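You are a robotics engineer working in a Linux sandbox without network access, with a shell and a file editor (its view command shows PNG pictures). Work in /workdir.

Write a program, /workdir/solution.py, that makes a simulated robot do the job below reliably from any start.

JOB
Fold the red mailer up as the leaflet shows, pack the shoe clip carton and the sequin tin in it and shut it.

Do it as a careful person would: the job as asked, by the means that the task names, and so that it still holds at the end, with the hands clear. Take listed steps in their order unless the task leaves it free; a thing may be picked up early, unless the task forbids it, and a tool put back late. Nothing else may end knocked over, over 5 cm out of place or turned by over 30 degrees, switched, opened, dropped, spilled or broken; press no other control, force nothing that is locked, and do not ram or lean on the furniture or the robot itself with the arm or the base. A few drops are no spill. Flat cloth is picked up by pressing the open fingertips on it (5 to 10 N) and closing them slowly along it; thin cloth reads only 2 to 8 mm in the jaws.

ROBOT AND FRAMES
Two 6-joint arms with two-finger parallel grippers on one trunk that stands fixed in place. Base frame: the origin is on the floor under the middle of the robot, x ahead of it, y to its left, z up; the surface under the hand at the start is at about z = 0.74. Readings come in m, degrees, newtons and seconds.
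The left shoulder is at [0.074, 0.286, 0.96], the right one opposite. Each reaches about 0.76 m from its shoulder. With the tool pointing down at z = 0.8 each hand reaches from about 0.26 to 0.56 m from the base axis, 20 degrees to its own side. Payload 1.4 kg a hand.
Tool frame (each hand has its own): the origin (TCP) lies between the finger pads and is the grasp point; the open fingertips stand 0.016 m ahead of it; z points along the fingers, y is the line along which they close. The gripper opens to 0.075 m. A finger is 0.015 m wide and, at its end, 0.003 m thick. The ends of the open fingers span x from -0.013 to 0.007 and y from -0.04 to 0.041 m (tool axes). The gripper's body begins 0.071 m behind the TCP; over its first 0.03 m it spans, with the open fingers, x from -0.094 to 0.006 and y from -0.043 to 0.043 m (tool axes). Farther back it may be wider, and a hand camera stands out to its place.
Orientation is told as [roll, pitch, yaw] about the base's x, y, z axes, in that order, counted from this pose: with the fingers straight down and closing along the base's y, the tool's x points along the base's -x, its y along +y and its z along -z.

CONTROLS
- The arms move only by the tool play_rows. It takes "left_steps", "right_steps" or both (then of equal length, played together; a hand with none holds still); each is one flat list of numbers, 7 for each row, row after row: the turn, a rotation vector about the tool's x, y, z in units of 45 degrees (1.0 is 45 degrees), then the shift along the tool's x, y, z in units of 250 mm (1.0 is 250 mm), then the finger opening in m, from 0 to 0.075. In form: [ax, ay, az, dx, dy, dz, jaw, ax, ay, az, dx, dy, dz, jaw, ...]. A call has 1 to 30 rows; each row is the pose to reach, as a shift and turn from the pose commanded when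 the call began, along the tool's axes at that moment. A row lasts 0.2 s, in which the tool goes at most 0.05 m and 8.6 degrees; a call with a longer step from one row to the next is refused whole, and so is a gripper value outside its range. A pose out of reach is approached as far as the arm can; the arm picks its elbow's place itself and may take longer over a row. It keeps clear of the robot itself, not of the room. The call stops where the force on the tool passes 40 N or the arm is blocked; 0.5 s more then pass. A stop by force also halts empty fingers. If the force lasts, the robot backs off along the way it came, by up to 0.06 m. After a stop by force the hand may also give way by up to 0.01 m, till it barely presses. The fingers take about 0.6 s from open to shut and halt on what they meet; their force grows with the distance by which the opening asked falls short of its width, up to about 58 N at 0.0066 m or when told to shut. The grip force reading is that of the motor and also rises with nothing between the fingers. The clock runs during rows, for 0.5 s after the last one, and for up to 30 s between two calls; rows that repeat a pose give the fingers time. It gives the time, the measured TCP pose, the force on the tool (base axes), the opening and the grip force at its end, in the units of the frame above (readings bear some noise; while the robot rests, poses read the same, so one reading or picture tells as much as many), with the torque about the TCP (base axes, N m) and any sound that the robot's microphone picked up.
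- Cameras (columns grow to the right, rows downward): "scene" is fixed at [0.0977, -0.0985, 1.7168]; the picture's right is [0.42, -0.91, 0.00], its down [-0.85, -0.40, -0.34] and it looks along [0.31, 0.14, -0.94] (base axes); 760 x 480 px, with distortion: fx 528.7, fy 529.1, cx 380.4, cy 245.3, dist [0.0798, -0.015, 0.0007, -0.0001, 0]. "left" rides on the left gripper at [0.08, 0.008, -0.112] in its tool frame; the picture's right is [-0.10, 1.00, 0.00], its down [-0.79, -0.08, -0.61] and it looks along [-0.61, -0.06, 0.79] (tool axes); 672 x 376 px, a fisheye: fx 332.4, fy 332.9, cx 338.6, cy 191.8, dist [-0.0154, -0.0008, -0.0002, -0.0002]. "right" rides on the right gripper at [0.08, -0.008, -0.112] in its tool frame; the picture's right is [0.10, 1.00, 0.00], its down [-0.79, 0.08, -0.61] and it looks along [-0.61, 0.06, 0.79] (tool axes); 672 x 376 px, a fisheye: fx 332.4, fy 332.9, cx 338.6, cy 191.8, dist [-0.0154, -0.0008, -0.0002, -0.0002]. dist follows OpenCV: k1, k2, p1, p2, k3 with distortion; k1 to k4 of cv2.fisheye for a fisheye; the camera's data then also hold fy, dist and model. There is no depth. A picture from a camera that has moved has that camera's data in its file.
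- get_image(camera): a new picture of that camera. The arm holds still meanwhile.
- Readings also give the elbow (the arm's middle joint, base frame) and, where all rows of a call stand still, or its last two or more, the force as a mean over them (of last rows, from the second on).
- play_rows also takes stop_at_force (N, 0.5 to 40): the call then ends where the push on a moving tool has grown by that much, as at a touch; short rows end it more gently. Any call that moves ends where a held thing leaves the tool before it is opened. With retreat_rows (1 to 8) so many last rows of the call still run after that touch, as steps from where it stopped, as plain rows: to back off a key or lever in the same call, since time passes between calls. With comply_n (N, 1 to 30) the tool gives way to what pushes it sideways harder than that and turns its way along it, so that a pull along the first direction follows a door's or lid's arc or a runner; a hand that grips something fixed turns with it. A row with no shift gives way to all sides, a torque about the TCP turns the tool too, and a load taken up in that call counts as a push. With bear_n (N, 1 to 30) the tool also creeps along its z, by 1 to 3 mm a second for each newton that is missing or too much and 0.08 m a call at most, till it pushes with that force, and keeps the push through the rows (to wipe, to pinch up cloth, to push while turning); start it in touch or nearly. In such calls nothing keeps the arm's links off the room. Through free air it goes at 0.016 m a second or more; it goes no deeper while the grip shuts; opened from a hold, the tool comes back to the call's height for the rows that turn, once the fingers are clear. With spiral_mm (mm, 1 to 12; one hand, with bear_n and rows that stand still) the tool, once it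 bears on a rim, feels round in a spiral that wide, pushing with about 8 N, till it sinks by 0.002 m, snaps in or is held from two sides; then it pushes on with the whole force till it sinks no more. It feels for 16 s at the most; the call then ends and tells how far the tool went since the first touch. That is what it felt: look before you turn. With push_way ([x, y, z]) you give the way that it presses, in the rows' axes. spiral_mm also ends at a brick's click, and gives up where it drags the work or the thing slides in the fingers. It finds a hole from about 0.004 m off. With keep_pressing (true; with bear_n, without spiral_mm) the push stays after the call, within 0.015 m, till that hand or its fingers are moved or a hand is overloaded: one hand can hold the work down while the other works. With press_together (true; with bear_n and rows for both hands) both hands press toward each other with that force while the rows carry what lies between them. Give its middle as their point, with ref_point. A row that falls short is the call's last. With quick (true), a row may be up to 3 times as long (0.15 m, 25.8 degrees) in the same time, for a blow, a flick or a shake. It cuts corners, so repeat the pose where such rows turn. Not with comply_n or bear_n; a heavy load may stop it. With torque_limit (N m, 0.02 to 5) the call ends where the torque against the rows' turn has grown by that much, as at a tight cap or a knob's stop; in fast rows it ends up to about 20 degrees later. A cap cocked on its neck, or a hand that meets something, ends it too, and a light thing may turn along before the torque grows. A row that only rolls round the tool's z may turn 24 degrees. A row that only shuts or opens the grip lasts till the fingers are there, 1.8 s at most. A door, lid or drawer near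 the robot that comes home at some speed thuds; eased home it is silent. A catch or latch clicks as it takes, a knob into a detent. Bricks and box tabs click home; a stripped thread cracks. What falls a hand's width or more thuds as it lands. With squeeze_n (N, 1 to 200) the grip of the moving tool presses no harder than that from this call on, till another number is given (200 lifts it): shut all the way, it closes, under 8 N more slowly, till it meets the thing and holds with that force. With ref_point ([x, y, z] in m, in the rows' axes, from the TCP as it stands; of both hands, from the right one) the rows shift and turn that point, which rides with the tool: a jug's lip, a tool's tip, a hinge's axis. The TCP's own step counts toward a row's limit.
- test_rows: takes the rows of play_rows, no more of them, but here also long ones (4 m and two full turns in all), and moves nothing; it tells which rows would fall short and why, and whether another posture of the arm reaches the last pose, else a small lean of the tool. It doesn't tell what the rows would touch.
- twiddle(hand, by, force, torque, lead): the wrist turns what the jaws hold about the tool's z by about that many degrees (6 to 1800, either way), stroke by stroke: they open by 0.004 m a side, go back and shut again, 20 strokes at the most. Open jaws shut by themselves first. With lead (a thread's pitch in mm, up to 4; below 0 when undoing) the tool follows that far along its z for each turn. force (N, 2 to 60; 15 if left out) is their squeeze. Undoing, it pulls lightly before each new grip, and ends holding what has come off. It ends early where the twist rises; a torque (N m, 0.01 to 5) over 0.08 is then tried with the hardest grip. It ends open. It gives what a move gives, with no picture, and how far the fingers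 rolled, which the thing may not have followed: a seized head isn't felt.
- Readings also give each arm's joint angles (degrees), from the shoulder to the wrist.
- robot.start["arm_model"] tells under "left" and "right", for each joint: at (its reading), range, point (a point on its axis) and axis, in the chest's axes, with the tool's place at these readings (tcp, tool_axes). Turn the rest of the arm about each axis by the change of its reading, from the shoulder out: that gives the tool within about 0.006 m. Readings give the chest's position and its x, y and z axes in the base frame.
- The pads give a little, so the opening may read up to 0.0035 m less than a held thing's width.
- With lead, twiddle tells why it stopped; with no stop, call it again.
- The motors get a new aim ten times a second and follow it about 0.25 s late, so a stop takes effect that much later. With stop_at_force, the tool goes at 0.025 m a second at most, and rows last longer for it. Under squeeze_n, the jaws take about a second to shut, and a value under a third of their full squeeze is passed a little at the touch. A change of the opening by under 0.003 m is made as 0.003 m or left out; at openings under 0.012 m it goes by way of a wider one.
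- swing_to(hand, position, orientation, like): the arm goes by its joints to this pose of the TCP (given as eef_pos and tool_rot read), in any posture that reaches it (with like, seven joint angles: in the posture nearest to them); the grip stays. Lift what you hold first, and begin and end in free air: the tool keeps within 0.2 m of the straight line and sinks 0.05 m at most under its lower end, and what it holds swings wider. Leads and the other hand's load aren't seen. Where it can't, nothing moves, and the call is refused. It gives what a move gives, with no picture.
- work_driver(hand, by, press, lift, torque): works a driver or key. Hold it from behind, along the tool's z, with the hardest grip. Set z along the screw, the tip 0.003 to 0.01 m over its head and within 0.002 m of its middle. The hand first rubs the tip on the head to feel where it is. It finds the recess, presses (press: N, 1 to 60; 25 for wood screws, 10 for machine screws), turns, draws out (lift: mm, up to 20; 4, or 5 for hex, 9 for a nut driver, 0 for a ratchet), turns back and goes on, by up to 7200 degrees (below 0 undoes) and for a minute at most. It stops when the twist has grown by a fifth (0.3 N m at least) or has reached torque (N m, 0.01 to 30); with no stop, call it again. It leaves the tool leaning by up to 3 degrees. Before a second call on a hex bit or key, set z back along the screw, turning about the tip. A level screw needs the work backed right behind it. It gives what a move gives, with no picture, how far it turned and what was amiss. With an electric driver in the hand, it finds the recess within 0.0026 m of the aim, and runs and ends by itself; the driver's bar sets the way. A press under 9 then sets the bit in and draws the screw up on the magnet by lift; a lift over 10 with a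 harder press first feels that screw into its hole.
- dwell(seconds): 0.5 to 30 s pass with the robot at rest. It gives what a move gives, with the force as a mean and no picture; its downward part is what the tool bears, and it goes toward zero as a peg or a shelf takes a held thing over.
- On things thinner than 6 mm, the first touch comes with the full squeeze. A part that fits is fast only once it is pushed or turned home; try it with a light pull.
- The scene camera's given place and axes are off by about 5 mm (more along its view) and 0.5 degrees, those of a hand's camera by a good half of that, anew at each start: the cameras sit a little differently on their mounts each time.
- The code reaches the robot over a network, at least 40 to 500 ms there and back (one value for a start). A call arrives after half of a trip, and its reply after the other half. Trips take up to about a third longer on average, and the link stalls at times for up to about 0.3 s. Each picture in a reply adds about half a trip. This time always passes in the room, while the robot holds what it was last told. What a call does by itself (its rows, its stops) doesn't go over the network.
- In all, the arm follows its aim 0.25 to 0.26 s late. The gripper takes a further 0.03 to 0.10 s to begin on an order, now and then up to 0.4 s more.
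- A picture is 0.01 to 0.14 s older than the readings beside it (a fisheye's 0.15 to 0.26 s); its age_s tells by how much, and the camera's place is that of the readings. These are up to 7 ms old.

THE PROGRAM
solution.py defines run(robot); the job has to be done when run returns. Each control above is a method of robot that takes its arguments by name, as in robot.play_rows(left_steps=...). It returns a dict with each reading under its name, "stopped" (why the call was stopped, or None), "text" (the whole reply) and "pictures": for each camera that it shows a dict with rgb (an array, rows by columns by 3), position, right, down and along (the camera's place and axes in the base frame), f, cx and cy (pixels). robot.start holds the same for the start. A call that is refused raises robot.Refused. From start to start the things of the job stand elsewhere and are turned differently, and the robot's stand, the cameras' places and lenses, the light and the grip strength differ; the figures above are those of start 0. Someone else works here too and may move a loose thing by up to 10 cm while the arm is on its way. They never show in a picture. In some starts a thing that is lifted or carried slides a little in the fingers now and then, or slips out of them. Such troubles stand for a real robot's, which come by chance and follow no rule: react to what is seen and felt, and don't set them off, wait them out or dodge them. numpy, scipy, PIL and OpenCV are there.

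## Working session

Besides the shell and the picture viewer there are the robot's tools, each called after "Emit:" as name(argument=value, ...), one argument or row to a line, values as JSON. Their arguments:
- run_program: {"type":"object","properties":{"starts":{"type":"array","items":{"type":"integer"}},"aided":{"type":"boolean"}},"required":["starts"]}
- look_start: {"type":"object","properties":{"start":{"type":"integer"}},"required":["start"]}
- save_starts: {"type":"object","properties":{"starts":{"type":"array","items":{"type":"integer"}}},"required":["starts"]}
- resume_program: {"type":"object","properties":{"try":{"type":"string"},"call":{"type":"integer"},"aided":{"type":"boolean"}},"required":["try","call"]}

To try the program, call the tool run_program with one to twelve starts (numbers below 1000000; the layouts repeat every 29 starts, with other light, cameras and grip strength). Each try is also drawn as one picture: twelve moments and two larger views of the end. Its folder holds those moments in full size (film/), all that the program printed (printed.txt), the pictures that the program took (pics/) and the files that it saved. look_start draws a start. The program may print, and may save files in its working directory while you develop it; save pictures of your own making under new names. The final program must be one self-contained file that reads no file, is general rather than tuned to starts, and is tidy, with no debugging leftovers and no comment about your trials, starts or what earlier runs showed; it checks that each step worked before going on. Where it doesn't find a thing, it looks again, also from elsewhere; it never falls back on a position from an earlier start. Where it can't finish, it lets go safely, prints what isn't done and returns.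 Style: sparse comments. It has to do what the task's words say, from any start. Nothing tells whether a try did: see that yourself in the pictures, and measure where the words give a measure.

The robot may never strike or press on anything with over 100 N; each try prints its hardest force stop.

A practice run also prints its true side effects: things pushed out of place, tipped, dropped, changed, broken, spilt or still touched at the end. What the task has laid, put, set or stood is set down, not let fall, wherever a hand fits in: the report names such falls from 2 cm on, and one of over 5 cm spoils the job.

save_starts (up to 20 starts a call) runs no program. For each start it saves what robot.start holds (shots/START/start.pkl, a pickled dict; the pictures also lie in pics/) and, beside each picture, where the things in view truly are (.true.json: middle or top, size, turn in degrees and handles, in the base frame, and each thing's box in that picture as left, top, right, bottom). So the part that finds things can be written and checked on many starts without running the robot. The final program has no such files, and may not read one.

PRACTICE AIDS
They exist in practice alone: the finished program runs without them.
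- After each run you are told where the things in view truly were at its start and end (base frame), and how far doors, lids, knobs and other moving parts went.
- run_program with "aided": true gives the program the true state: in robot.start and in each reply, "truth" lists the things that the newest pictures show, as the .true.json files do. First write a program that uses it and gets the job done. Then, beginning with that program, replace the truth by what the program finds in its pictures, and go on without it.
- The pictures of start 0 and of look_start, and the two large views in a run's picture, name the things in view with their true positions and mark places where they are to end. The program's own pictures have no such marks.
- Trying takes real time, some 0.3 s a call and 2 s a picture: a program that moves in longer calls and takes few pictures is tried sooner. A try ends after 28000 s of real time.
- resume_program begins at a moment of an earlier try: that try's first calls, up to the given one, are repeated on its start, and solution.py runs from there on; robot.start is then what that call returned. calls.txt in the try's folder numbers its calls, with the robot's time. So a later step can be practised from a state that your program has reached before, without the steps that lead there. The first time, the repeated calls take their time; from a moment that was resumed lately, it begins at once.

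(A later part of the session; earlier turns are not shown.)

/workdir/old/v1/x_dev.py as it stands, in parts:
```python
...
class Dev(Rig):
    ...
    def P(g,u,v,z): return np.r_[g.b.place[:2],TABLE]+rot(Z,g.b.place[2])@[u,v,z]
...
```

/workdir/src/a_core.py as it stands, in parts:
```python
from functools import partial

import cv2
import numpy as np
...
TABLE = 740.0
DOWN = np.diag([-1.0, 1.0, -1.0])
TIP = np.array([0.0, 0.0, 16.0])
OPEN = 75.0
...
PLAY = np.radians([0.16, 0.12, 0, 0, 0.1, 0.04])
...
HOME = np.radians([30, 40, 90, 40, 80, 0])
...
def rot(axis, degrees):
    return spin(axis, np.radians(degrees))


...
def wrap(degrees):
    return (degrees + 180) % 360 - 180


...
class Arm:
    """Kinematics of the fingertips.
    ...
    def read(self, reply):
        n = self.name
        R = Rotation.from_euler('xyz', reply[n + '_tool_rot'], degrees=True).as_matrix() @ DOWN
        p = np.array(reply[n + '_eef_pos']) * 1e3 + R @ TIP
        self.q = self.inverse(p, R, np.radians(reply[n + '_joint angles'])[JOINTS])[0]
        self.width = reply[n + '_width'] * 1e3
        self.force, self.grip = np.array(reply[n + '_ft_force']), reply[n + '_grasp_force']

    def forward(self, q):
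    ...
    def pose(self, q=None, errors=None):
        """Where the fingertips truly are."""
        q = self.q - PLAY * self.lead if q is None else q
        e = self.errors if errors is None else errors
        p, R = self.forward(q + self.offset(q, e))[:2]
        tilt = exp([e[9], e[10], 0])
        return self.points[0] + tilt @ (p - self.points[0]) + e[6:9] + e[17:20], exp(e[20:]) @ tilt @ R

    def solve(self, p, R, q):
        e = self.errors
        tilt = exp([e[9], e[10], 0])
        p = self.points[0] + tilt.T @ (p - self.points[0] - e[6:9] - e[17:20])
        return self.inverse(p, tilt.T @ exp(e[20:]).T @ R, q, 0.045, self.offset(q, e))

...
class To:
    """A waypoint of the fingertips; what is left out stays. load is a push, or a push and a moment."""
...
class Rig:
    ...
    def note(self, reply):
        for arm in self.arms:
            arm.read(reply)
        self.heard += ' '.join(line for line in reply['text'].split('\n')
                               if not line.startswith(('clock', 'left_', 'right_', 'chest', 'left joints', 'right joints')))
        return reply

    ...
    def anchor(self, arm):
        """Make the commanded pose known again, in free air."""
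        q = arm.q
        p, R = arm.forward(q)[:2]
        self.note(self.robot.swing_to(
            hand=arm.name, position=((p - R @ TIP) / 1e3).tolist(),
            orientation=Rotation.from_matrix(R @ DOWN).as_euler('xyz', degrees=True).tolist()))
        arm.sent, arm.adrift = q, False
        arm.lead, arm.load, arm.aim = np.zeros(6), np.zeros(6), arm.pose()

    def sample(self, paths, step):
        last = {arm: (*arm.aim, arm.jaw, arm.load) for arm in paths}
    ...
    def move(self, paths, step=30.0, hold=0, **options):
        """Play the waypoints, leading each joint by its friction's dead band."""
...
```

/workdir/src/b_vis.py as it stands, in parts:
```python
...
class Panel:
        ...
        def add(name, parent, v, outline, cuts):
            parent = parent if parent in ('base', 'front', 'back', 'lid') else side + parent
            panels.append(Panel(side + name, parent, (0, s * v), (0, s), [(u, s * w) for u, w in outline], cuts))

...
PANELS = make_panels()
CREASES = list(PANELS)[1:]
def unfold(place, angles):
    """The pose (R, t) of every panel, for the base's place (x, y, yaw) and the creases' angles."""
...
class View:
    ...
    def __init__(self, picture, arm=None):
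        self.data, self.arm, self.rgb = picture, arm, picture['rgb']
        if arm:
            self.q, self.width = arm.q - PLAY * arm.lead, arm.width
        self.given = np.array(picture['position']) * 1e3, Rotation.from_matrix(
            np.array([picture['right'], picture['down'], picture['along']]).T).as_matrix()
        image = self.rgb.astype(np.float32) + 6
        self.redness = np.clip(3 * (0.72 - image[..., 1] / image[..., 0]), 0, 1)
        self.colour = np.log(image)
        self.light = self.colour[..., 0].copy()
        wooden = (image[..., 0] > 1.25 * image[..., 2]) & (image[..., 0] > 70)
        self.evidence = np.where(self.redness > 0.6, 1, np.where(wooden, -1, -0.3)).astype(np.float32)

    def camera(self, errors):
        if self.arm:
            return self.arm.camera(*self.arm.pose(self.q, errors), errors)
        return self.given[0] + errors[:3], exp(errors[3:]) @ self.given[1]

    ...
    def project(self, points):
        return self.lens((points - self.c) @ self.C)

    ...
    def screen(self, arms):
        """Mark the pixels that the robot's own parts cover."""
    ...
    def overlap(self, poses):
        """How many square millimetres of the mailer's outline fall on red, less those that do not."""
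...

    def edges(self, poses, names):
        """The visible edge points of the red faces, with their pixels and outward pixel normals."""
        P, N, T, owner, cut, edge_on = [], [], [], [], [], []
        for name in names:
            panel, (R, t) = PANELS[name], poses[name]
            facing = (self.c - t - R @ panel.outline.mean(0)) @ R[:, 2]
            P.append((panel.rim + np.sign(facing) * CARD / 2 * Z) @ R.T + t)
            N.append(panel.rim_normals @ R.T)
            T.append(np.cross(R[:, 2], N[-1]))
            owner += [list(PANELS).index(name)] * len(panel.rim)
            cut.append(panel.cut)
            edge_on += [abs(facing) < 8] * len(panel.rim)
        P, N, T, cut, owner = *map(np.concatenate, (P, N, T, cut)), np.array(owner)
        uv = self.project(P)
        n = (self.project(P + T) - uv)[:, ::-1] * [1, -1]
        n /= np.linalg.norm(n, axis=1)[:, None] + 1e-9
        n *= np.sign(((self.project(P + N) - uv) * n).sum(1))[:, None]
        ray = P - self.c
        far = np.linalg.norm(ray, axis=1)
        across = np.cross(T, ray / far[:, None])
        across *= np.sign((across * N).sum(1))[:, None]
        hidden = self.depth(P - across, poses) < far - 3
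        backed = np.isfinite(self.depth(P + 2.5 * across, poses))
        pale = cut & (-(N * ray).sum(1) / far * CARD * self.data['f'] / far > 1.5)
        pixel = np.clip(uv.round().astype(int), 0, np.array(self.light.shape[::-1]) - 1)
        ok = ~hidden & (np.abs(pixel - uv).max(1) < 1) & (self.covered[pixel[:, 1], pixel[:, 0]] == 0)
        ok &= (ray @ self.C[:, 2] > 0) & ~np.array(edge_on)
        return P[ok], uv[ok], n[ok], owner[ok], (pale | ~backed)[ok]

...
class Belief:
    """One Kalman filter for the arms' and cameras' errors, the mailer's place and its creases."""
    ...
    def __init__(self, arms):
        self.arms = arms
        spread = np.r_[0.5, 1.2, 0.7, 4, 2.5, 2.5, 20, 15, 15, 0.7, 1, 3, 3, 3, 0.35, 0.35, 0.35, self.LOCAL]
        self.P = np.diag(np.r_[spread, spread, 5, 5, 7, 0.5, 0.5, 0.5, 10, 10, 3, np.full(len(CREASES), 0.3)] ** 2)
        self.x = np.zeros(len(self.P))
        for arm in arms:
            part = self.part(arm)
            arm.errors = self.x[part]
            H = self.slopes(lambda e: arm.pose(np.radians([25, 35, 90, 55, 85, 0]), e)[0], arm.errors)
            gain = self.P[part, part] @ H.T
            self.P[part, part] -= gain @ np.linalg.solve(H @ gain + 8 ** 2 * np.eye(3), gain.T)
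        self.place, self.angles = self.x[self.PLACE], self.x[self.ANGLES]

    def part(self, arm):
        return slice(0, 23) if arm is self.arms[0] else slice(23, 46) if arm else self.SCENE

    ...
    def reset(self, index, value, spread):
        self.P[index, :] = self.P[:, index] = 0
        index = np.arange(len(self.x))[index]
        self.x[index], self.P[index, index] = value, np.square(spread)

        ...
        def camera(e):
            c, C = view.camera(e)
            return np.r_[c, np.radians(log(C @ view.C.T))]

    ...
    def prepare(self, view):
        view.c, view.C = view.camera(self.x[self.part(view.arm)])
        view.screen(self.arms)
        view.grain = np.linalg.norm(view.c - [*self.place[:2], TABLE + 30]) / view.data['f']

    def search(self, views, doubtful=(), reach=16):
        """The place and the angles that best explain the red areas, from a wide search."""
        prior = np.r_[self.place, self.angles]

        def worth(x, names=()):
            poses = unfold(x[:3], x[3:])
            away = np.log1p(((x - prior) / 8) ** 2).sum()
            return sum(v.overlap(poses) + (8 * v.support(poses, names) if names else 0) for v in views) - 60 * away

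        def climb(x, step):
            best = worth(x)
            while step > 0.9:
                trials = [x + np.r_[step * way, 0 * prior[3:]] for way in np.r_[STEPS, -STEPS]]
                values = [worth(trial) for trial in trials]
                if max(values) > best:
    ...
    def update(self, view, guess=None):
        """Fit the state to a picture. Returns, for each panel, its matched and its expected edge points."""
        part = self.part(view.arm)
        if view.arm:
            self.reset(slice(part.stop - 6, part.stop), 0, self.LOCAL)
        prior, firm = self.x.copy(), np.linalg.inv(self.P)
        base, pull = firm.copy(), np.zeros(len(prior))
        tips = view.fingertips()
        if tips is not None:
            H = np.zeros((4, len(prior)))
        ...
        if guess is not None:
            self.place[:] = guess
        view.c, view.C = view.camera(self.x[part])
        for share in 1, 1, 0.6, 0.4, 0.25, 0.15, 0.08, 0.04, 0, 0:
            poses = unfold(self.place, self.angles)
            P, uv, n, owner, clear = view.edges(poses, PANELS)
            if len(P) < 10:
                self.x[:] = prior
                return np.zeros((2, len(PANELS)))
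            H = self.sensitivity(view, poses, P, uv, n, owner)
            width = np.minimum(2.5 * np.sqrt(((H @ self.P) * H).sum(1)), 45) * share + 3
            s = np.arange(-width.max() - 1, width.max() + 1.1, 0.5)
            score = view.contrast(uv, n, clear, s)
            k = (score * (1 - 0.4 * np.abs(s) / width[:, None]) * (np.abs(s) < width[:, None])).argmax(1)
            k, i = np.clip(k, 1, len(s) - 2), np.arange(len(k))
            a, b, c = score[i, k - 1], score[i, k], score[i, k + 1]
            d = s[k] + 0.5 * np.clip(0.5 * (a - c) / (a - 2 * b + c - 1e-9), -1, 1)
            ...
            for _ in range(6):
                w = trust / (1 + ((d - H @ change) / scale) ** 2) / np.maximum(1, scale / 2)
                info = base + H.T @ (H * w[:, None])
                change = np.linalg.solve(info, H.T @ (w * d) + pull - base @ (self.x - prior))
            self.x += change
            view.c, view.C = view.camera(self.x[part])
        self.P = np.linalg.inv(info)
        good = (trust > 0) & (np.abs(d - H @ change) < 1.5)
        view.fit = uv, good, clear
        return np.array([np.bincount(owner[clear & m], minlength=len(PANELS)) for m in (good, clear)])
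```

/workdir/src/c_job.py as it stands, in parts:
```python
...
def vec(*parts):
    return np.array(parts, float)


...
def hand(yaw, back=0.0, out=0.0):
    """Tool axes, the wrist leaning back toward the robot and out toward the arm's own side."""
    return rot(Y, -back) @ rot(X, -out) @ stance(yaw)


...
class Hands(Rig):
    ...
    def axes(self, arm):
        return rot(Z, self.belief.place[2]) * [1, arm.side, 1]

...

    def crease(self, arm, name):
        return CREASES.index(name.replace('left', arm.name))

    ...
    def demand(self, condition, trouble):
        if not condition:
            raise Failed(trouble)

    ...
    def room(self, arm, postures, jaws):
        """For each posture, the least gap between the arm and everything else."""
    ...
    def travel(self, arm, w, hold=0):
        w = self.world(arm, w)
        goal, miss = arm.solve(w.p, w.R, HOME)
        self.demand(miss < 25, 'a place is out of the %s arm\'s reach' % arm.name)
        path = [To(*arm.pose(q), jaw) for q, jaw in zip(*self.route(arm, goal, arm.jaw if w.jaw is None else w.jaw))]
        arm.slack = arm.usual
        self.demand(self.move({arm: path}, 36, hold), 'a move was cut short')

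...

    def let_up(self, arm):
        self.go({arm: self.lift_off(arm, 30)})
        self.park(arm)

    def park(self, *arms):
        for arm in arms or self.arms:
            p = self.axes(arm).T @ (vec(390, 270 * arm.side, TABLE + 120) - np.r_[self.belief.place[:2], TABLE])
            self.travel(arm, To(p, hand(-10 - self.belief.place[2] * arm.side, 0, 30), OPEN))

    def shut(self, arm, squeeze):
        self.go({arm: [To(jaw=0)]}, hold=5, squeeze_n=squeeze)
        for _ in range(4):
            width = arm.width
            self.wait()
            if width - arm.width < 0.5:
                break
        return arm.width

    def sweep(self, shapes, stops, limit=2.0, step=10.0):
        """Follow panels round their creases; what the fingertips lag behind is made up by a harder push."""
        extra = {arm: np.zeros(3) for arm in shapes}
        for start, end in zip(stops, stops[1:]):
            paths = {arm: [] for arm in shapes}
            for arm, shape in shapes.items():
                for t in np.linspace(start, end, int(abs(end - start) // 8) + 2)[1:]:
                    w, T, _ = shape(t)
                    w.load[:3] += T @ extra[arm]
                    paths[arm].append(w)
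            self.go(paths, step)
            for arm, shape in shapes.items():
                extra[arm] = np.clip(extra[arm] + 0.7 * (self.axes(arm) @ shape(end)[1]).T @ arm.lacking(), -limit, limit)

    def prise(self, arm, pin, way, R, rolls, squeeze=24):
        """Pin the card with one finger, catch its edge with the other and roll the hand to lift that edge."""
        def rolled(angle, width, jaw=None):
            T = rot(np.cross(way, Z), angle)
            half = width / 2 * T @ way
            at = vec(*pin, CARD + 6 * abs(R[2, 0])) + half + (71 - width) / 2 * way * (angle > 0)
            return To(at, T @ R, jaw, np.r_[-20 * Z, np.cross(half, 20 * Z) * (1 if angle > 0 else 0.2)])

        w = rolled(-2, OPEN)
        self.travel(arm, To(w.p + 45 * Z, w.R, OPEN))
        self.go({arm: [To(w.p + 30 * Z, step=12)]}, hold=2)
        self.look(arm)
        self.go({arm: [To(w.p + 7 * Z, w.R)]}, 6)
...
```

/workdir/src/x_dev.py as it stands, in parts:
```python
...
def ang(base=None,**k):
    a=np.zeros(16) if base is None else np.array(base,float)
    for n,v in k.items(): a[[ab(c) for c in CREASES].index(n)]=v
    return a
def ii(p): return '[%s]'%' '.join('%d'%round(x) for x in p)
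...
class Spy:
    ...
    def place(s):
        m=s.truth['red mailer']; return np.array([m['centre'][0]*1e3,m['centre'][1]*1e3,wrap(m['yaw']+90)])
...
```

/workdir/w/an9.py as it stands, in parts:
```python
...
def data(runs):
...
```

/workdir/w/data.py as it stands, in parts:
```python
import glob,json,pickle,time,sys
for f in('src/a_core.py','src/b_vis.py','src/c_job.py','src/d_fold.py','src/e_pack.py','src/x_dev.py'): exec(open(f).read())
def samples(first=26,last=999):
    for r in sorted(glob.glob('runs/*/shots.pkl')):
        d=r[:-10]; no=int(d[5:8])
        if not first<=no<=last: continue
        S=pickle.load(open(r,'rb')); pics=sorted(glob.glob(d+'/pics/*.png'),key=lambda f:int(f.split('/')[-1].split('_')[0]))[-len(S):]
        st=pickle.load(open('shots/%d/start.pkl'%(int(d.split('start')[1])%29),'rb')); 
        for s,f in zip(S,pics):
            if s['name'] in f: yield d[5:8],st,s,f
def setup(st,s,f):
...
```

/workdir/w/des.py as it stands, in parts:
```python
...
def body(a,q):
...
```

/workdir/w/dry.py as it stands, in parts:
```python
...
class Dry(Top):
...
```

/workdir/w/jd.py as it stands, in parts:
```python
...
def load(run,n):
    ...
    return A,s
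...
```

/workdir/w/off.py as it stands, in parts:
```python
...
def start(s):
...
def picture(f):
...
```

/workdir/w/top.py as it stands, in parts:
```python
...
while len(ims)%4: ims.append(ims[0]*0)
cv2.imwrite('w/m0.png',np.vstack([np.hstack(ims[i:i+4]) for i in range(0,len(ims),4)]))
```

```bash
cd /workdir; python - <<'E'
s=open('src/b_vis.py').read()
s=s.replace('''    def edges(self, poses, names):''','''    def spot(self, name, centre, span, floor=0.0):
        """The best match (score, x, y, yaw) for the carton or the tin within span of a place."""
        steps = np.arange(-span - 80, span + 81, 2.0)
        x, y = np.meshgrid(centre[0] + steps, centre[1] + steps, indexing='ij')
        uv = self.project(np.dstack([x, y, 0 * x + TABLE + floor + (9 if name == 'tin' else 14)])).astype(np.float32)
        r, g, b = np.moveaxis(cv2.remap(self.colour, uv, None, cv2.INTER_LINEAR), -1, 0)
        seen = (cv2.remap(self.covered, uv, None, cv2.INTER_LINEAR, borderValue=1) == 0) & (np.maximum(r, b) > 3.4)
        wood = seen & (r - b > 0.2) & (r - g < 0.45)
        if wood.sum() < 300:
            return 0, *centre[:2], 0
        warm, gold = r - b - np.median((r - b)[wood]), g - b - np.median((g - b)[wood])
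        pale, blue, yellow = (np.clip(f, 0, 1).astype(np.float32) * seen
                              for f in (-warm / 0.2 - 0.3, -warm / 0.3 - 2, gold / 0.25 - 1))
        u, v = np.mgrid[-76:77:2, -76:77:2]

        def mean(image, region):
            return cv2.matchTemplate(image, (region / region.sum()).astype(np.float32), cv2.TM_CCORR)

        def match(yaw):
            a, c = np.tensordot(rot(Z, -yaw)[:2, :2], [u, v], 1)
            if name == 'tin':
                out = np.hypot(a, c) - 27
                score = mean(blue, out < 0) - mean(pale, (out > 9) & (out < 25))
            else:
                out = np.maximum(abs(a) - 47.5, abs(c) - 24)
                score = (0.6 * mean(pale - blue, (out < 0) & (c > -10)) + 0.4 * mean(yellow, (out < 0) & (c < -10))
                         - 0.7 * mean(pale + yellow, (out > 0) & (out < 16)))
            i, j = np.add(np.unravel_index(score.argmax(), score.shape), 38)
            return score.max(), x[i, j], y[i, j], yaw

        if name == 'tin':
            return match(0)
        rough = max(map(match, range(0, 360, 15)))[3]
        return max(map(match, rough + np.arange(-10, 11, 2.5)))

    def edges(self, poses, names):''')
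open('src/b_vis.py','w').write(s)
E
cat > w/d27.py <<'E'
exec(open('w/data.py').read())
for n in range(29):
    st=pickle.load(open('shots/%d/start.pkl'%n,'rb')); T={}
    for f in glob.glob('shots/%d/pics/*.true.json'%n):
        t=json.load(open(f)); t=t if isinstance(t,list) else [v for v in t.values() if isinstance(v,list)][0]
        T.update({x['name']:x for x in t if isinstance(x,dict)})
    arms=[Arm(st,k) for k in('left','right')]; b=Belief(arms); o='%2d'%n; m=T['red mailer']; pl=np.array([m['centre'][0]*1e3,m['centre'][1]*1e3,wrap(m['yaw']+90)])
    for a in None,*arms:
        b.place[:]=400,0,0; v=View(st['pictures'][a.name if a else 'scene'],a); b.prepare(v); x=b.search([v],(),100); o+=' | M%s%.0fk'%(ii(x[:3]-pl),v.overlap(unfold(x[:3],x[3:]))/1e3)
        for k,name in('shoe clip carton','carton'),('sequin tin','tin'):
            if a and (a.side>0)!=(name=='tin'): continue
            s=v.spot(name,(430,0),520)
            if k in T: o+=' %s%.2f%s'%(name[0],s[0],ii([s[1]-T[k]['centre'][0]*1e3,s[2]-T[k]['centre'][1]*1e3]+[wrap(s[3]-T[k]['yaw'])]*(name!='tin')))
    print(o)
E
time python w/d27.py
```

```text
 0 | M[9 2 0]79k c0.40[340 377 98] t0.00[-250 -657] | M[-8 -6 -2]58k t0.79[4 -5] | M[-28 0 1]76k c0.74[-16 -1 2]
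 1 | M[10 1 1]62k c0.79[12 4 0] t0.85[9 5] | M[16 -1 2]62k t0.65[3 1] | M[17 22 -2]58k c0.68[0 24 -3]
 2 | M[-2 3 0]89k c0.67[-3 4 3] t0.81[-1 2] | M[-33 -26 -3]32k t0.69[-21 -22] | M[29 12 -3]56k c0.40[297 534 -112]
 3 | M[1 12 0]68k c0.40[245 300 -132] t0.69[1 19] | M[9 -12 0]57k t0.31[5 -5] | M[33 22 -3]27k c0.54[15 8 -2]
 4 | M[3 2 0]64k c0.76[4 -3 -3] t0.10[29 16] | M[-2 -5 2]35k t0.45[-21 -4] | M[-11 6 4]42k c0.44[404 747 -18]
 5 | M[6 -6 0]62k c0.50[-7 8 1] t0.00[-283 65] | M[-17 -3 -2]42k t0.86[-5 -5] | M[15 6 -1]35k c0.82[1 6 -2]
 6 | M[4 -8 0]25k c0.44[245 62 -134] t0.69[-5 11] | M[25 6 1]33k t0.00[-295 -577] | M[-21 -70 6]34k c0.45[209 358 -8]
 7 | M[13 -4 0]85k c0.86[9 -4 -1] t0.77[14 -5] | M[-29 -8 -3]59k t0.83[-12 -13] | M[-2 8 0]44k c0.43[239 524 19]
 8 | M[-6 0 0]99k c0.63[-8 -3 0] t0.53[1 -3] | M[0 -17 0]55k t0.42[-5 -11] | M[2 -14 -1]65k c0.54[-2 -9 0]
 9 | M[3 -7 0]39k c0.87[5 -3 -1] t0.01[228 -862] | M[20 -21 2]60k t0.79[14 -14] | M[-11 -25 2]40k c0.53[3 -33 6]
10 | M[-2 5 0]73k c0.55[415 33 98] t0.89[-1 8] | M[1 -20 1]36k t0.15[-5 -12] | M[-13 3 1]52k c0.32[355 525 98]
11 | M[-1 7 0]86k c0.57[-2 4 1] t0.86[2 9] | M[3 0 1]37k t0.00[278 -605] | M[-41 -19 1]33k c0.43[170 406 -76]
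12 | M[3 2 0]89k c0.83[6 1 0] t0.87[2 3] | M[-3 -24 1]23k t0.79[-4 -13] | M[15 6 0]27k c0.70[14 1 0]
13 | M[4 4 0]83k c0.67[6 4 0] t0.77[3 1] | M[9 3 2]37k t0.00[455 -25] | M[4 -40 2]39k c0.45[8 -18 -2]
14 | M[-5 5 -1]76k c0.39[277 489 2] t0.66[-5 5] | M[-16 -5 -2]59k t0.83[1 -11] | M[-5 3 2]56k c0.75[5 3 2]
15 | M[-7 -1 0]67k c0.73[-7 -1 -2] t0.00[-423 -689] | M[-7 4 1]66k t0.85[-11 1] | M[-29 -18 0]55k c0.77[-31 -17 6]
16 | M[7 -7 0]93k c0.76[6 -7 0] t0.00[118 -623] | M[-2 -2 -3]67k t0.39[10 -9] | M[38 -29 -2]31k c0.45[374 519 82]
17 | M[13 0 0]69k c0.73[15 -1 2] t0.91[12 2] | M[-18 0 -4]39k t0.82[2 -2] | M[-23 -6 1]45k c0.45[-23 -11 -176]
18 | M[1 -4 0]59k c0.88[0 -2 0] t0.04[213 -838] | M[10 -9 2]64k t0.23[-7 6] | M[-20 -9 0]42k c0.81[-20 -4 2]
19 | M[7 -1 0]35k c0.82[9 1 0] t0.01[-372 -57] | M[-17 8 -1]42k t0.82[-8 11] | M[18 18 -3]49k c0.66[-3 21 -2]
20 | M[7 -3 1]83k c0.41[270 465 134] t0.89[6 2] | M[-23 -5 -2]54k t0.00[386 -62] | M[6 4 0]49k c0.55[8 -7 -1]
21 | M[6 0 0]70k c0.84[9 -2 2] t0.90[4 3] | M[13 40 -1]42k t0.00[198 -611] | M[0 -20 -2]27k c0.75[1 -30 2]
22 | M[2 -9 0]84k c0.41[275 433 -82] t0.75[3 -10] | M[8 -10 4]44k t0.52[-17 0] | M[8 -1 -3]67k c0.50[-7 -19 176]
23 | M[3 -4 0]80k c0.77[4 -8 -1] t0.86[4 0] | M[-13 5 1]37k t0.81[-14 8] | M[-17 -9 1]54k c0.68[-4 -4 4]
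24 | M[0 6 0]84k c0.80[0 9 -2] t0.20[5 3] | M[3 16 4]34k t0.84[-15 17] | M[-31 -5 3]51k c0.43[196 539 -104]
25 | M[1 -1 0]62k c0.84[1 1 0] t0.05[18 12] | M[-9 3 1]58k t0.53[-14 6] | M[-2 4 -1]48k c0.70[-11 7 0]
26 | M[-11 -15 -2]50k c0.85[-10 -11 0] t0.00[-427 -749] | M[-4 -12 -4]40k t0.37[11 -3] | M[19 3 -3]40k c0.72[-2 -11 -8]
27 | M[6 -5 1]64k c0.78[4 -6 2] t0.87[6 0] | M[1 37 4]32k t0.00[382 -34] | M[7 -3 0]44k c0.75[6 -10 0]
28 | M[4 3 0]83k c0.68[1 -1 -1] t0.19[277 -890] | M[2 4 -6]55k t0.64[31 -2] | M[24 3 -1]30k c0.36[365 635 -141]
real	0m56.979s
user	0m55.929s
sys	0m1.605s
```

```bash
cd /workdir; python - <<'E'
s=open('src/b_vis.py').read()
s=s.replace('''                score = (0.6 * mean(pale - blue, (out < 0) & (c > -10)) + 0.4 * mean(yellow, (out < 0) & (c < -10))
                         - 0.7 * mean(pale + yellow, (out > 0) & (out < 16)))''','''                score = mean(pale - blue, (out < 0) & (c > -10)) * mean(yellow, (out < 0) & (c < -10)).clip(0)
                score = np.sqrt(score.clip(0)) - 0.6 * mean(pale + yellow, (out > 0) & (out < 16))''')
s=s.replace("- 60 * away","- 150 * away")
open('src/b_vis.py','w').write(s)
E
cat > w/d28.py <<'E'
exec(open('w/data.py').read())
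ims=[]
for n in range(29):
    st=pickle.load(open('shots/%d/start.pkl'%n,'rb')); T={}
    for f in glob.glob('shots/%d/pics/*.true.json'%n):
        t=json.load(open(f)); t=t if isinstance(t,list) else [v for v in t.values() if isinstance(v,list)][0]
        T.update({x['name']:x for x in t if isinstance(x,dict)})
    if n==1: print(T['laundry tub'],T['mailer leaflet'])
    arms=[Arm(st,k) for k in('left','right')]; b=Belief(arms); b.place[:]=400,0,0; o='%d'%n
    for a in arms[1],None:
        v=View(st['pictures'][a.name if a else 'scene'],a); b.prepare(v); s=v.spot('carton',(430,0),520); k='shoe clip carton'
        o+=' %.2f%s'%(s[0],'' if np.hypot(s[1]-T[k]['centre'][0]*1e3,s[2]-T[k]['centre'][1]*1e3)<50 else 'X')
    print(o,end='; ')
    x,y=np.meshgrid(np.arange(800,150,-5.),np.arange(700,-700,-5.),indexing='ij'); uv=v.project(np.dstack([x,y,0*x+740])).astype(np.float32)
    im=cv2.remap(np.ascontiguousarray(v.rgb[...,::-1]),uv,None,1); P=lambda x,y:(int((700-y)/5),int((800-x)/5))
    for s_ in -1,1: cv2.circle(im,P(410,385*s_),10,(0,255,0),1)
    cv2.line(im,P(660,200),P(660,-200),(255,0,255)); cv2.line(im,P(280,200),P(280,-200),(255,0,255)); cv2.putText(im,str(n),(3,14),0,.5,(0,0,255),2); ims.append(im)
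ims.append(im*0); cv2.imwrite('w/m0.png',np.vstack([np.hstack(ims[i:i+5]) for i in range(0,30,5)]))
E
python w/d28.py
```

```text
0 0.77 0.13X; Traceback (most recent call last):
  File "/workdir/w/d28.py", line 8, in <module>
    if n==1: print(T['laundry tub'],T['mailer leaflet'])
                   ~^^^^^^^^^^^^^^^
KeyError: 'laundry tub'
```

View /workdir/w/m0.png

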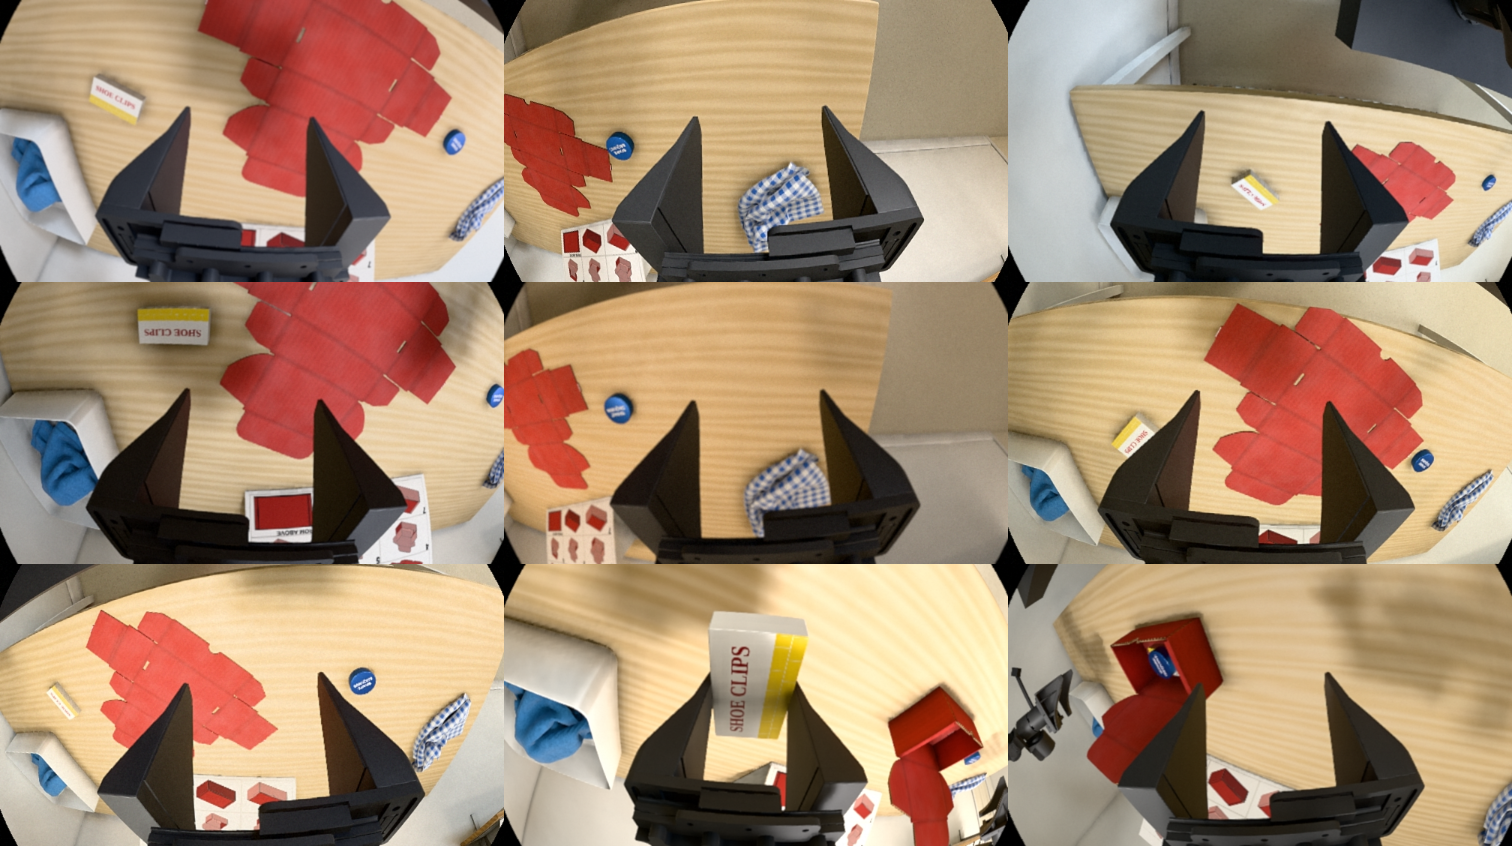

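```bash
cd /workdir; sed -i "/if n==1: print/d" w/d28.py; python w/d28.py
```

```text
0 0.77 0.13X; 1 0.65 0.80; 2 0.08X 0.57; 3 0.30 0.42X; 4 0.04 0.75; 5 0.84 0.51; 6 0.00X 0.06X; 7 0.01X 0.86; 8 0.50 0.54; 9 0.17 0.88; 10 0.24 0.59X; 11 0.21X 0.54; 12 0.71 0.85; 13 0.00X 0.58; 14 0.77 0.02X; 15 0.77 0.75; 16 0.30 0.77; 17 0.10X 0.72; 18 0.80 0.90; 19 0.63 0.83; 20 0.56 0.25; 21 0.77 0.86; 22 0.01X 0.01X; 23 0.61 0.78; 24 0.05X 0.83; 25 0.67 0.86; 26 0.75 0.87; 27 0.75 0.80; 28 0.17X 0.64; 
```

View /workdir/w/m0.png

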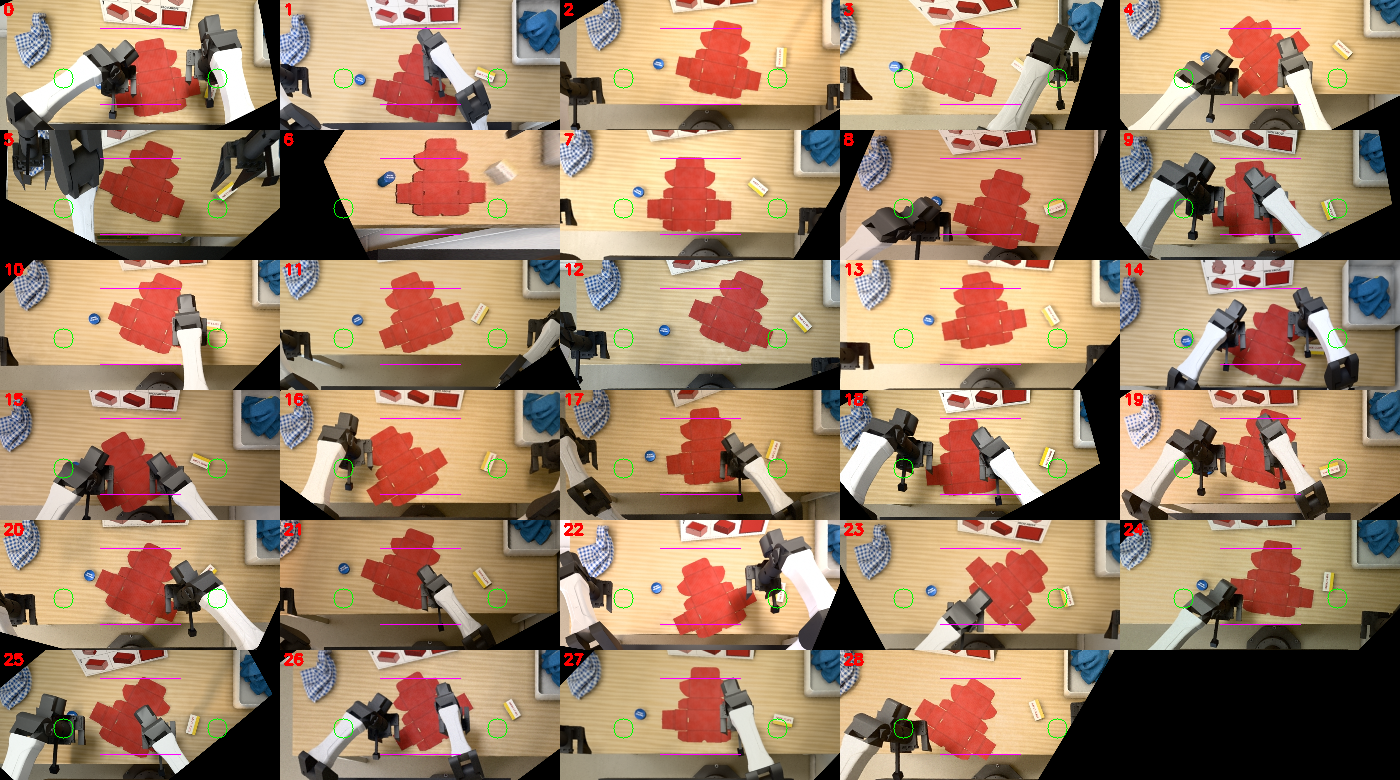

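```bash
cd /workdir; grep -h -i "drag" runs/0[2-4]*/printed.txt | cut -c1-210 | tail -12; cat w/e40.py | cut -c1-200; cat runs/051_start9/printed.txt | cut -c1-150 | head -40; sed -n 1,12p runs/060_start9/printed.txt | cut -c1-150
```

```text
#19 dragged |l[ 23  99 103] e[ 1  2 -2] |r[  -1 -166  103] e[ 0  0 -1] |  box(388 22 3) 
#23 drag |l[-25 102   3] e[17 11 -1] |r[  24 -129    3] e[-21   7   1] |  box(388 20 4) 
#24 drag |l[-46  87   3] e[17 10 -1] |r[  43 -132    3] e[-26   4   1] |  box(388 12 10) 
#25 drag |l[-46  93   3] e[19  9 -1] |r[  40 -127    3] e[-27   4   1] |  box(389 10 13) 
#26 dragged |  box(389 9 14) 
def run(robot):
    g=Dev(robot); L,R=g.arms
    for a in g.arms: a.aim=a.pose()
    g.go({a:g.lift_off(a,50) for a in g.arms}); g.park(); g.look(L,R,None)
    g.raise_front(); g.back_wall(); g.look(R); g.crease_front(); g.look(L)
    g.ears(L); g.ears(R)
    g.side(R); g.side(L); g.look(None)
sight [213 256] off [ 3.5 -7.8 -0.3] ang 1.4
#62 over |r[ 75 -92  11] e[-4  1 -5] | fr~86 lfe~-11 rfe=-11 box(392 10 14) 
#63 down [-0.9  0.2  0.5] |r[ 75 -92   4] e[-4 -1 -2] | fr~86 lfe~-11 rfe=-11 box(392 10 14) 
#65 prise w55.8 51.5/15 |r[ 73 -92   8] e[ 6 -3 -3] | fr~86 ba=9 lfe~-11 rfe=-11 box(393 10 14) 
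#66 under w51.5 |l[158  51  41] e[-1  3 -3] | fr~86 ba=9 lfe~-11 lw=2 rfe=-11 ro=2 box(394 10 14) z4 t2 
#68 held |r[  6 -62   3] e[-6 -1  2] | fr=85 ba=9 lfe~-11 lw=8 rfe=-11 ro=2 box(391 13 11) z2 t1 
#69 15 x[0.5 0.2 0. ] F[ 0.6 -0.2  2.4] |l[145  47  61] e[-5 -2 -2] | fr=85 ba=11 lfe~-11 lw=10 rfe=-11 rbe=4 ro=6 box(392 13 11) z8 t5 
#70 35 x[1.  0.6 0.6] F[ 0.1 -0.2  2.4] |l[117  45  88] e[-3  0 -5] | fr=85 ba=26 li=5 lfe~-11 lw=14 rfe=-11 rbe=4 ro=6 box(392 13 11) z9 t6 
#71 60 x[ 0.9 -0.4 -0.2] F[ 0.4 -0.9  2.1] |l[ 72  51 108] e[-4  1  0] | fr=85 ba=63 li=6 lfe~-11 lw=8 rfe=-11 box(392 14 11) 
#72 80 x[1.4 0.1 0.6] F[ 0.1 -1.1  2.9] |l[ 34  57 111] e[ 5  0 -1] | fr=85 ba=74 li=3 tu=-2 lfe~-11 lw=2 rfe=-11 box(389 14 13) 
#73 rest |l[105  46  95] e[ 0  2 -4] | fr=85 ba=48 li=3 lfe~-11 lw=4 rfe=-11 box(388 14 13) 
#75 held |r[   0 -190    3] e[-1 -5  2] | fr~85 ba=39 li=2 lfe~-11 lw=2 rfe=-11 box(377 3 18) z4 t2 
#76 62 x[-0.1  0.1 -0.2] F[-0.8 -0.6  0.7] |l[ 68  52 108] e[-1 -1  1] | fr~85 ba=59 li=4 lfe~-11 lw=4 rfe=-11 box(377 3 18) z4 t2 
#77 80 x[-0.1  0.  -0.5] F[-0.6 -0.4  1.8] |l[ 34  57 111] e[-3  0  0] | fr~85 ba=76 li=4 lfe=-11 rfe=-11 box(377 3 18) z4 t2 
#78 100 x[-0.1 -0.3 -1. ] F[-0.3 -0.3  1.5] |l[ -2  60 103] e[-4  2 -3] | fr~85 ba=98 li=4 lfe=-11 rfe=-11 box(377 3 18) 
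#79 120 x[ 0.8  1.1 -1.5] F[-0.1  0.9  1.3] |l[-34  63  81] e[-3  0 -3] | fr=85 ba~98 li=4 lfe=-11 rfe=-11 box(377 3 18) 
#80 rest |l[ 68  52 108] e[-2  2 -5] | fr~85 ba=63 li=2 lfe~-11 rfe=-11 box(377 3 18) 
#83 in |l[114  57  80] e[-4  0 -2] | fr~85 ba=57 lfe~-11 rfe=-11 box(377 3 18) 
#84 85 x[ 0.4 -0.1 -0.2] F[-0.4 -0.8  0.7] |l[66 50 88] e[-2  1 -3] | fr~85 ba=85 lfe~-11 rfe=-11 box(377 3 18) 
#85 108 x[ 0.4 -0.3 -1.1] F[-1.  -0.7  2.1] |l[38 45 67] e[-8  2 -2] | fr=85 ba=114 lfe=-11 rfe=-11 box(377 3 18) 
#86 128 x[-0.4 -0.6 -2. ] F[-2.7 -0.7  4.1] |l[24 42 47] e[-12   3  -2] | fr=85 ba=136 lfe=-11 rfe~-11 box(377 3 18) 
#87 140 x[ 0.6 -1.2 -2. ] F[-1.9 -1.8  5.9] |l[16 41 39] e[ 4  4 -5] | fr=85 ba=138 lfe=-11 lbe=-5 rfe~-11 rbe=-5 box(377 3 18) 
#88 146 x[ 2.  0. -2.] F[ 0.3 -0.2  6. ] |l[13 41 35] e[10  0 -4] | fr=85 ba=138 lfe=-11 lbe=-5 rfe~-11 rbe=-5 box(377 3 18) 
#89 w | fr=85 ba=138 lfe=-11 lbe=-6 rfe~-11 rbe=-6 box(377 3 18) 
#93 back done | fr~85 ba~79 lfe=-11 rfe=-11 box(377 3 18) 
#174 travel r[-55 45 75]e[0 -1 2] | fr84 ba66 lfe89 lbe75 rfe78 rbe78 box[430 13 1 0] 
#175 grip_front r[-54 45 30]e[-1 -2 -1] |  
#176 settle r[-54 45 30]e[1 0 -1] |  
#177 settle r[-54 45 30]e[0 0 1] |  
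#178 shut r[-54 45 30]e[1 3 1] w3.1 |  
#179 wait |  
#180 wait |  box[432 12 0 0] 
#181 carry r[-54 45 31]e[0 1 0] w2.5 |  box[392 18 11 1] 
#182 carry r[-54 45 30]e[0 1 1] w2.5 |  
#183 look [152 178] off[ 0.7 -6.7 -0.2] |  
#184 travel l[132 120 105]e[-4 -1 -2] w10.5 |  
#185 job l[113 57 80]e[-4 0 -2] |  
```

```bash
cd /workdir; cat > w/d29.py <<'E'
exec(open('w/dry.py').read())
import itertools
pic=st['pictures']['left']
B=dict(fr=89,ba=89,lfe=89,lbe=89,rfe=89,rbe=89,lo=90,lt=80,li=99,ro=90,rt=80,ri=99)
states=[((394,0,17),dict(fr=85,ba=79)),((394,0,-17),dict(fr=85,ba=40)),((432,0,0),dict(fr=85,ba=79,lfe=80,lbe=80,rfe=80,rbe=80,lo=35,li=20)),((432,0,0),dict(B,lw=95,rw=95,tu=60)),((412,0,25),dict(B,lw=95,rw=95,tu=90,lid=90)),((412,0,-25),dict(B,lw=95,rw=95,tu=60))]
g=Dry((400,0,0)); out=[]
for x,y,z,yaw,back,o in itertools.product((360,400),(250,),(120,160),(-10,-40,-70),(0,12,24),(15,30,45)):
    q,m=L.solve(vec(x,y,TABLE+z),hand(yaw,back,o),HOME); mar=np.degrees(np.minimum(q-L.limits[:,0],L.limits[:,1]-q)).min()
    if m>1 or mar<20 or body(L,q)<25: continue
    L.q=q; L.width=0; v=View(pic,L); v.c,v.C=v.camera(L.errors); v.screen([L]); r=[]
    for pl,A in states:
        poses=unfold(pl,ang(**A)); P=np.concatenate([PANELS[n].rim@R_.T+t for n,(R_,t) in poses.items()]); uv=v.project(P).round().astype(int)
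        ok=(uv[:,0]>25)&(uv[:,0]<647)&(uv[:,1]>8)&(uv[:,1]<368); ok[ok]=v.covered[uv[ok,1],uv[ok,0]]==0; r.append(ok.mean())
    out.append((round(np.mean(r),3),(x,y,z,yaw,back,o),ii(np.array(r)*100),ii(v.c-TABLE*Z),round(mar),round(body(L,q))))
for o in sorted(out,reverse=True)[:10]: print(*o)
print([o for o in out if o[1]==(400,250,120,-10,0,30)])
for e in 40,60,80,100,110,120,130:
    q=HOME.copy(); q[2]=np.radians(e); wr=L.forward(q)[3]; print(e,round(np.linalg.norm(wr[2]-wr[1])+np.linalg.norm(wr[3]-wr[2])-np.linalg.norm(wr[3]-wr[1])),end='; ')
print(np.degrees(L.limits).T)
E
python w/d29.py
```

```text
0.984 (400, 250, 160, -10, 0, 15) [93 97 99 100 100 100] [323 304 278] 30 118
0.983 (360, 250, 160, -10, 24, 15) [91 100 98 100 100 100] [241 304 237] 44 35
0.983 (360, 250, 160, -10, 12, 15) [96 99 95 100 100 100] [259 304 259] 45 55
0.983 (360, 250, 120, -10, 24, 15) [95 100 95 100 100 100] [241 304 197] 38 35
0.982 (400, 250, 120, -10, 12, 15) [92 98 98 100 100 100] [299 304 219] 53 96
0.981 (400, 250, 120, -10, 0, 15) [96 94 98 100 100 100] [323 304 238] 38 119
0.979 (400, 250, 160, -10, 12, 15) [88 100 100 100 100 100] [299 304 259] 44 95
0.979 (400, 250, 120, -10, 0, 30) [92 97 98 100 100 100] [323 333 220] 37 119
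0.977 (400, 250, 120, -10, 24, 15) [90 98 99 100 100 100] [281 304 197] 46 75
0.975 (400, 250, 120, -10, 12, 30) [87 99 99 100 100 100] [303 333 202] 52 99
[(np.float64(0.979), (400, 250, 120, -10, 0, 30), '[92 97 98 100 100 100]', '[323 333 220]', 37, 119)]
40 13; 60 41; 80 84; 100 139; 110 171; 120 206; 130 243; [[-148.  -88.    2.  -88.    2. -118.]
 [ 173.  118.  175.   88.  178.  118.]]
```

```bash
cd /workdir; python - <<'E'
s=open('src/a_core.py').read()
s=s.replace("from functools import partial\n\n","from functools import partial\n\n")
s=s.replace('''        self.note(self.robot.swing_to(
            hand=arm.name, position=((p - R @ TIP) / 1e3).tolist(),
            orientation=Rotation.from_matrix(R @ DOWN).as_euler('xyz', degrees=True).tolist()))
''','''        try:
            self.note(self.robot.swing_to(
                hand=arm.name, position=((p - R @ TIP) / 1e3).tolist(),
                orientation=Rotation.from_matrix(R @ DOWN).as_euler('xyz', degrees=True).tolist()))
        except self.robot.Refused:
            return
''')
open('src/a_core.py','w').write(s)

s=open('src/b_vis.py').read()
s=s.replace('''"""Fit the state to a picture. Returns, for each panel, its matched and its expected edge points."""''','''"""Fit the state to a picture. Returns the numbers of matched and of expected edge points."""''')
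s=s.replace("return np.zeros((2, len(PANELS)))","return 0, 0")
s=s[:s.index("        view.fit = uv, good, clear")]+'''        return (good & clear).sum(), clear.sum()

    def fit(self, views, doubtful=()):
        """Fit the state to pictures, searching more widely while they disagree with it. Tells whether they agree."""
        x, P = self.x.copy(), self.P.copy()
        best = 0, x, P
        for reach in (16, 80) if doubtful else (0, 16, 80):
            found = self.search(views, doubtful, reach) if reach else x[self.PLACE.start:]
            self.reset(self.PLACE, found[:3], [4, 4, 1.5])
            self.reset(self.ANGLES, found[3:], [4 if name in doubtful else 2 for name in CREASES])
            matched, expected = np.array([self.update(view) for view in views]).T
            share = matched.sum() / max(expected.sum(), 60)
            if share > best[0] and (matched > np.maximum(0.6 * expected, 30)).any():
                best = share, self.x.copy(), self.P
            self.x[:], self.P = x, P.copy()
            if best[0] > 0.8:
                break
        share, self.x[:], self.P = best
        return share > 0
'''
s=s.replace('''        prior = np.r_[self.place, self.angles]

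        def worth''','''        prior = np.r_[self.place, self.angles]
        for view in views:
            view.c, view.C = view.camera(self.x[self.part(view.arm)])

        def worth''')
s=s.replace("        self.place, self.angles = self.x[self.PLACE], self.x[self.ANGLES]\n","        self.place, self.angles = self.x[self.PLACE], self.x[self.ANGLES]\n        self.place[0] = 400\n")
s=s.replace('''            self.q, self.width = arm.q - PLAY * arm.lead, arm.width''','''            self.q, self.width = arm.q - PLAY * arm.lead, arm.width''')
open('src/b_vis.py','w').write(s)

s=open('src/c_job.py').read()
s=s.replace('''    def crease(self, arm, name):''','''    def fixed(self, arm, p, R, jaw=None):
        """A waypoint that is tied to the table, not to the mailer (mirrored all the same)."""
        turn = self.axes(arm).T * [1, arm.side, 1]
        return To(turn @ p - self.axes(arm).T @ [*self.belief.place[:2], 0], turn @ R, jaw)

    def crease(self, arm, name):''')
a=s.index("    def let_up("); b=s.index("    def shut(")
s=s[:a]+'''    def park(self, *arms):
        for arm in arms or self.arms:
            self.travel(arm, self.fixed(arm, vec(390, 265, 135), hand(-10, 8, 24), 0), hold=1)

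    def withdraw(self):
        """Let go and draw the hands back, the one that holds the mailer down last."""
        for arm in sorted(self.arms, key=lambda arm: -arm.load[2]):
            p, R = arm.pose()
            if arm.load.any() or self.room(arm, [arm.q], [arm.width])[0] < 15:
                jaw = min(arm.width + 20, OPEN) if arm.width > arm.jaw + 1.5 else arm.jaw
                self.move({arm: [To(p, R, load=0 * Z), To(jaw=jaw), To(), To(), To(p - 45 * R[:, 2] + 8 * Z)]}, 12)
            if arm.adrift:
                self.anchor(arm)

    def shoot(self, arm):
        """A picture from a hand's camera or, for None, from the scene camera."""
        name = arm.name if arm else 'scene'
        view = View(self.robot.get_image(camera=name)['pictures'][name], arm)
        self.belief.prepare(view)
        return view

    def see(self, arms, doubtful):
        doubtful = [CREASES[self.crease(arms[0], name)] for name in doubtful]
        return self.belief.fit([self.shoot(arm) for arm in arms], doubtful)

    def look(self, *arms, doubtful=()):
        before = self.belief.place.copy()
        self.demand(self.see(arms, doubtful), 'the mailer does not look as it should')
        self.demand(np.abs((self.belief.place - before) * [1, 1, 3]).max() < 35, 'the mailer has moved')

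    def inspect(self, arm, doubtful=()):
        """Look at the mailer from both sides and, where it does not fit, once more from higher up."""
        cameras = arm, self.other(arm), None
        self.park(*cameras[:2])
        if not self.see(cameras, doubtful):
            for other in self.arms:
                self.travel(other, self.fixed(other, vec(340, 220, 230), hand(-25, 10, 15), 0), hold=1)
            self.demand(self.see(cameras, [*doubtful, 'front', 'back', 'lid']), 'the mailer cannot be made out')

    def repeat(self, step, arm, done, doubtful=(), tries=3):
        """Do a step until the pictures show that it has worked."""
        for _ in range(tries):
            if done():
                return
            try:
                step(arm)
            except Failed as failure:
                print('Hitch: %s.' % failure)
                self.withdraw()
            self.inspect(arm, doubtful)
        self.demand(done(), 'it did not work in %d tries' % tries)

'''+s[b:]
s=s.replace("name.replace('left', arm.name)","name.replace('left', arm.name) if arm else name")
open('src/c_job.py','w').write(s)
E
grep -n "clutter" src/*.py | cut -c1-160
```

```text
src/c_job.py:70:        self.clutter = {}
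src/c_job.py:124:        for centre, radius in self.clutter.values():
src/x_dev.py:37:        else: super().__init__(Spy(robot)); g.more={'clutter':g.clutter}
src/x_dev.py:43:        g.left,g.right=g.arms=[Arm.__new__(Arm) for _ in 'lr']; g.more=s.get('more',{}); g.clutter=g.more.setdefault('clutter',{})
```

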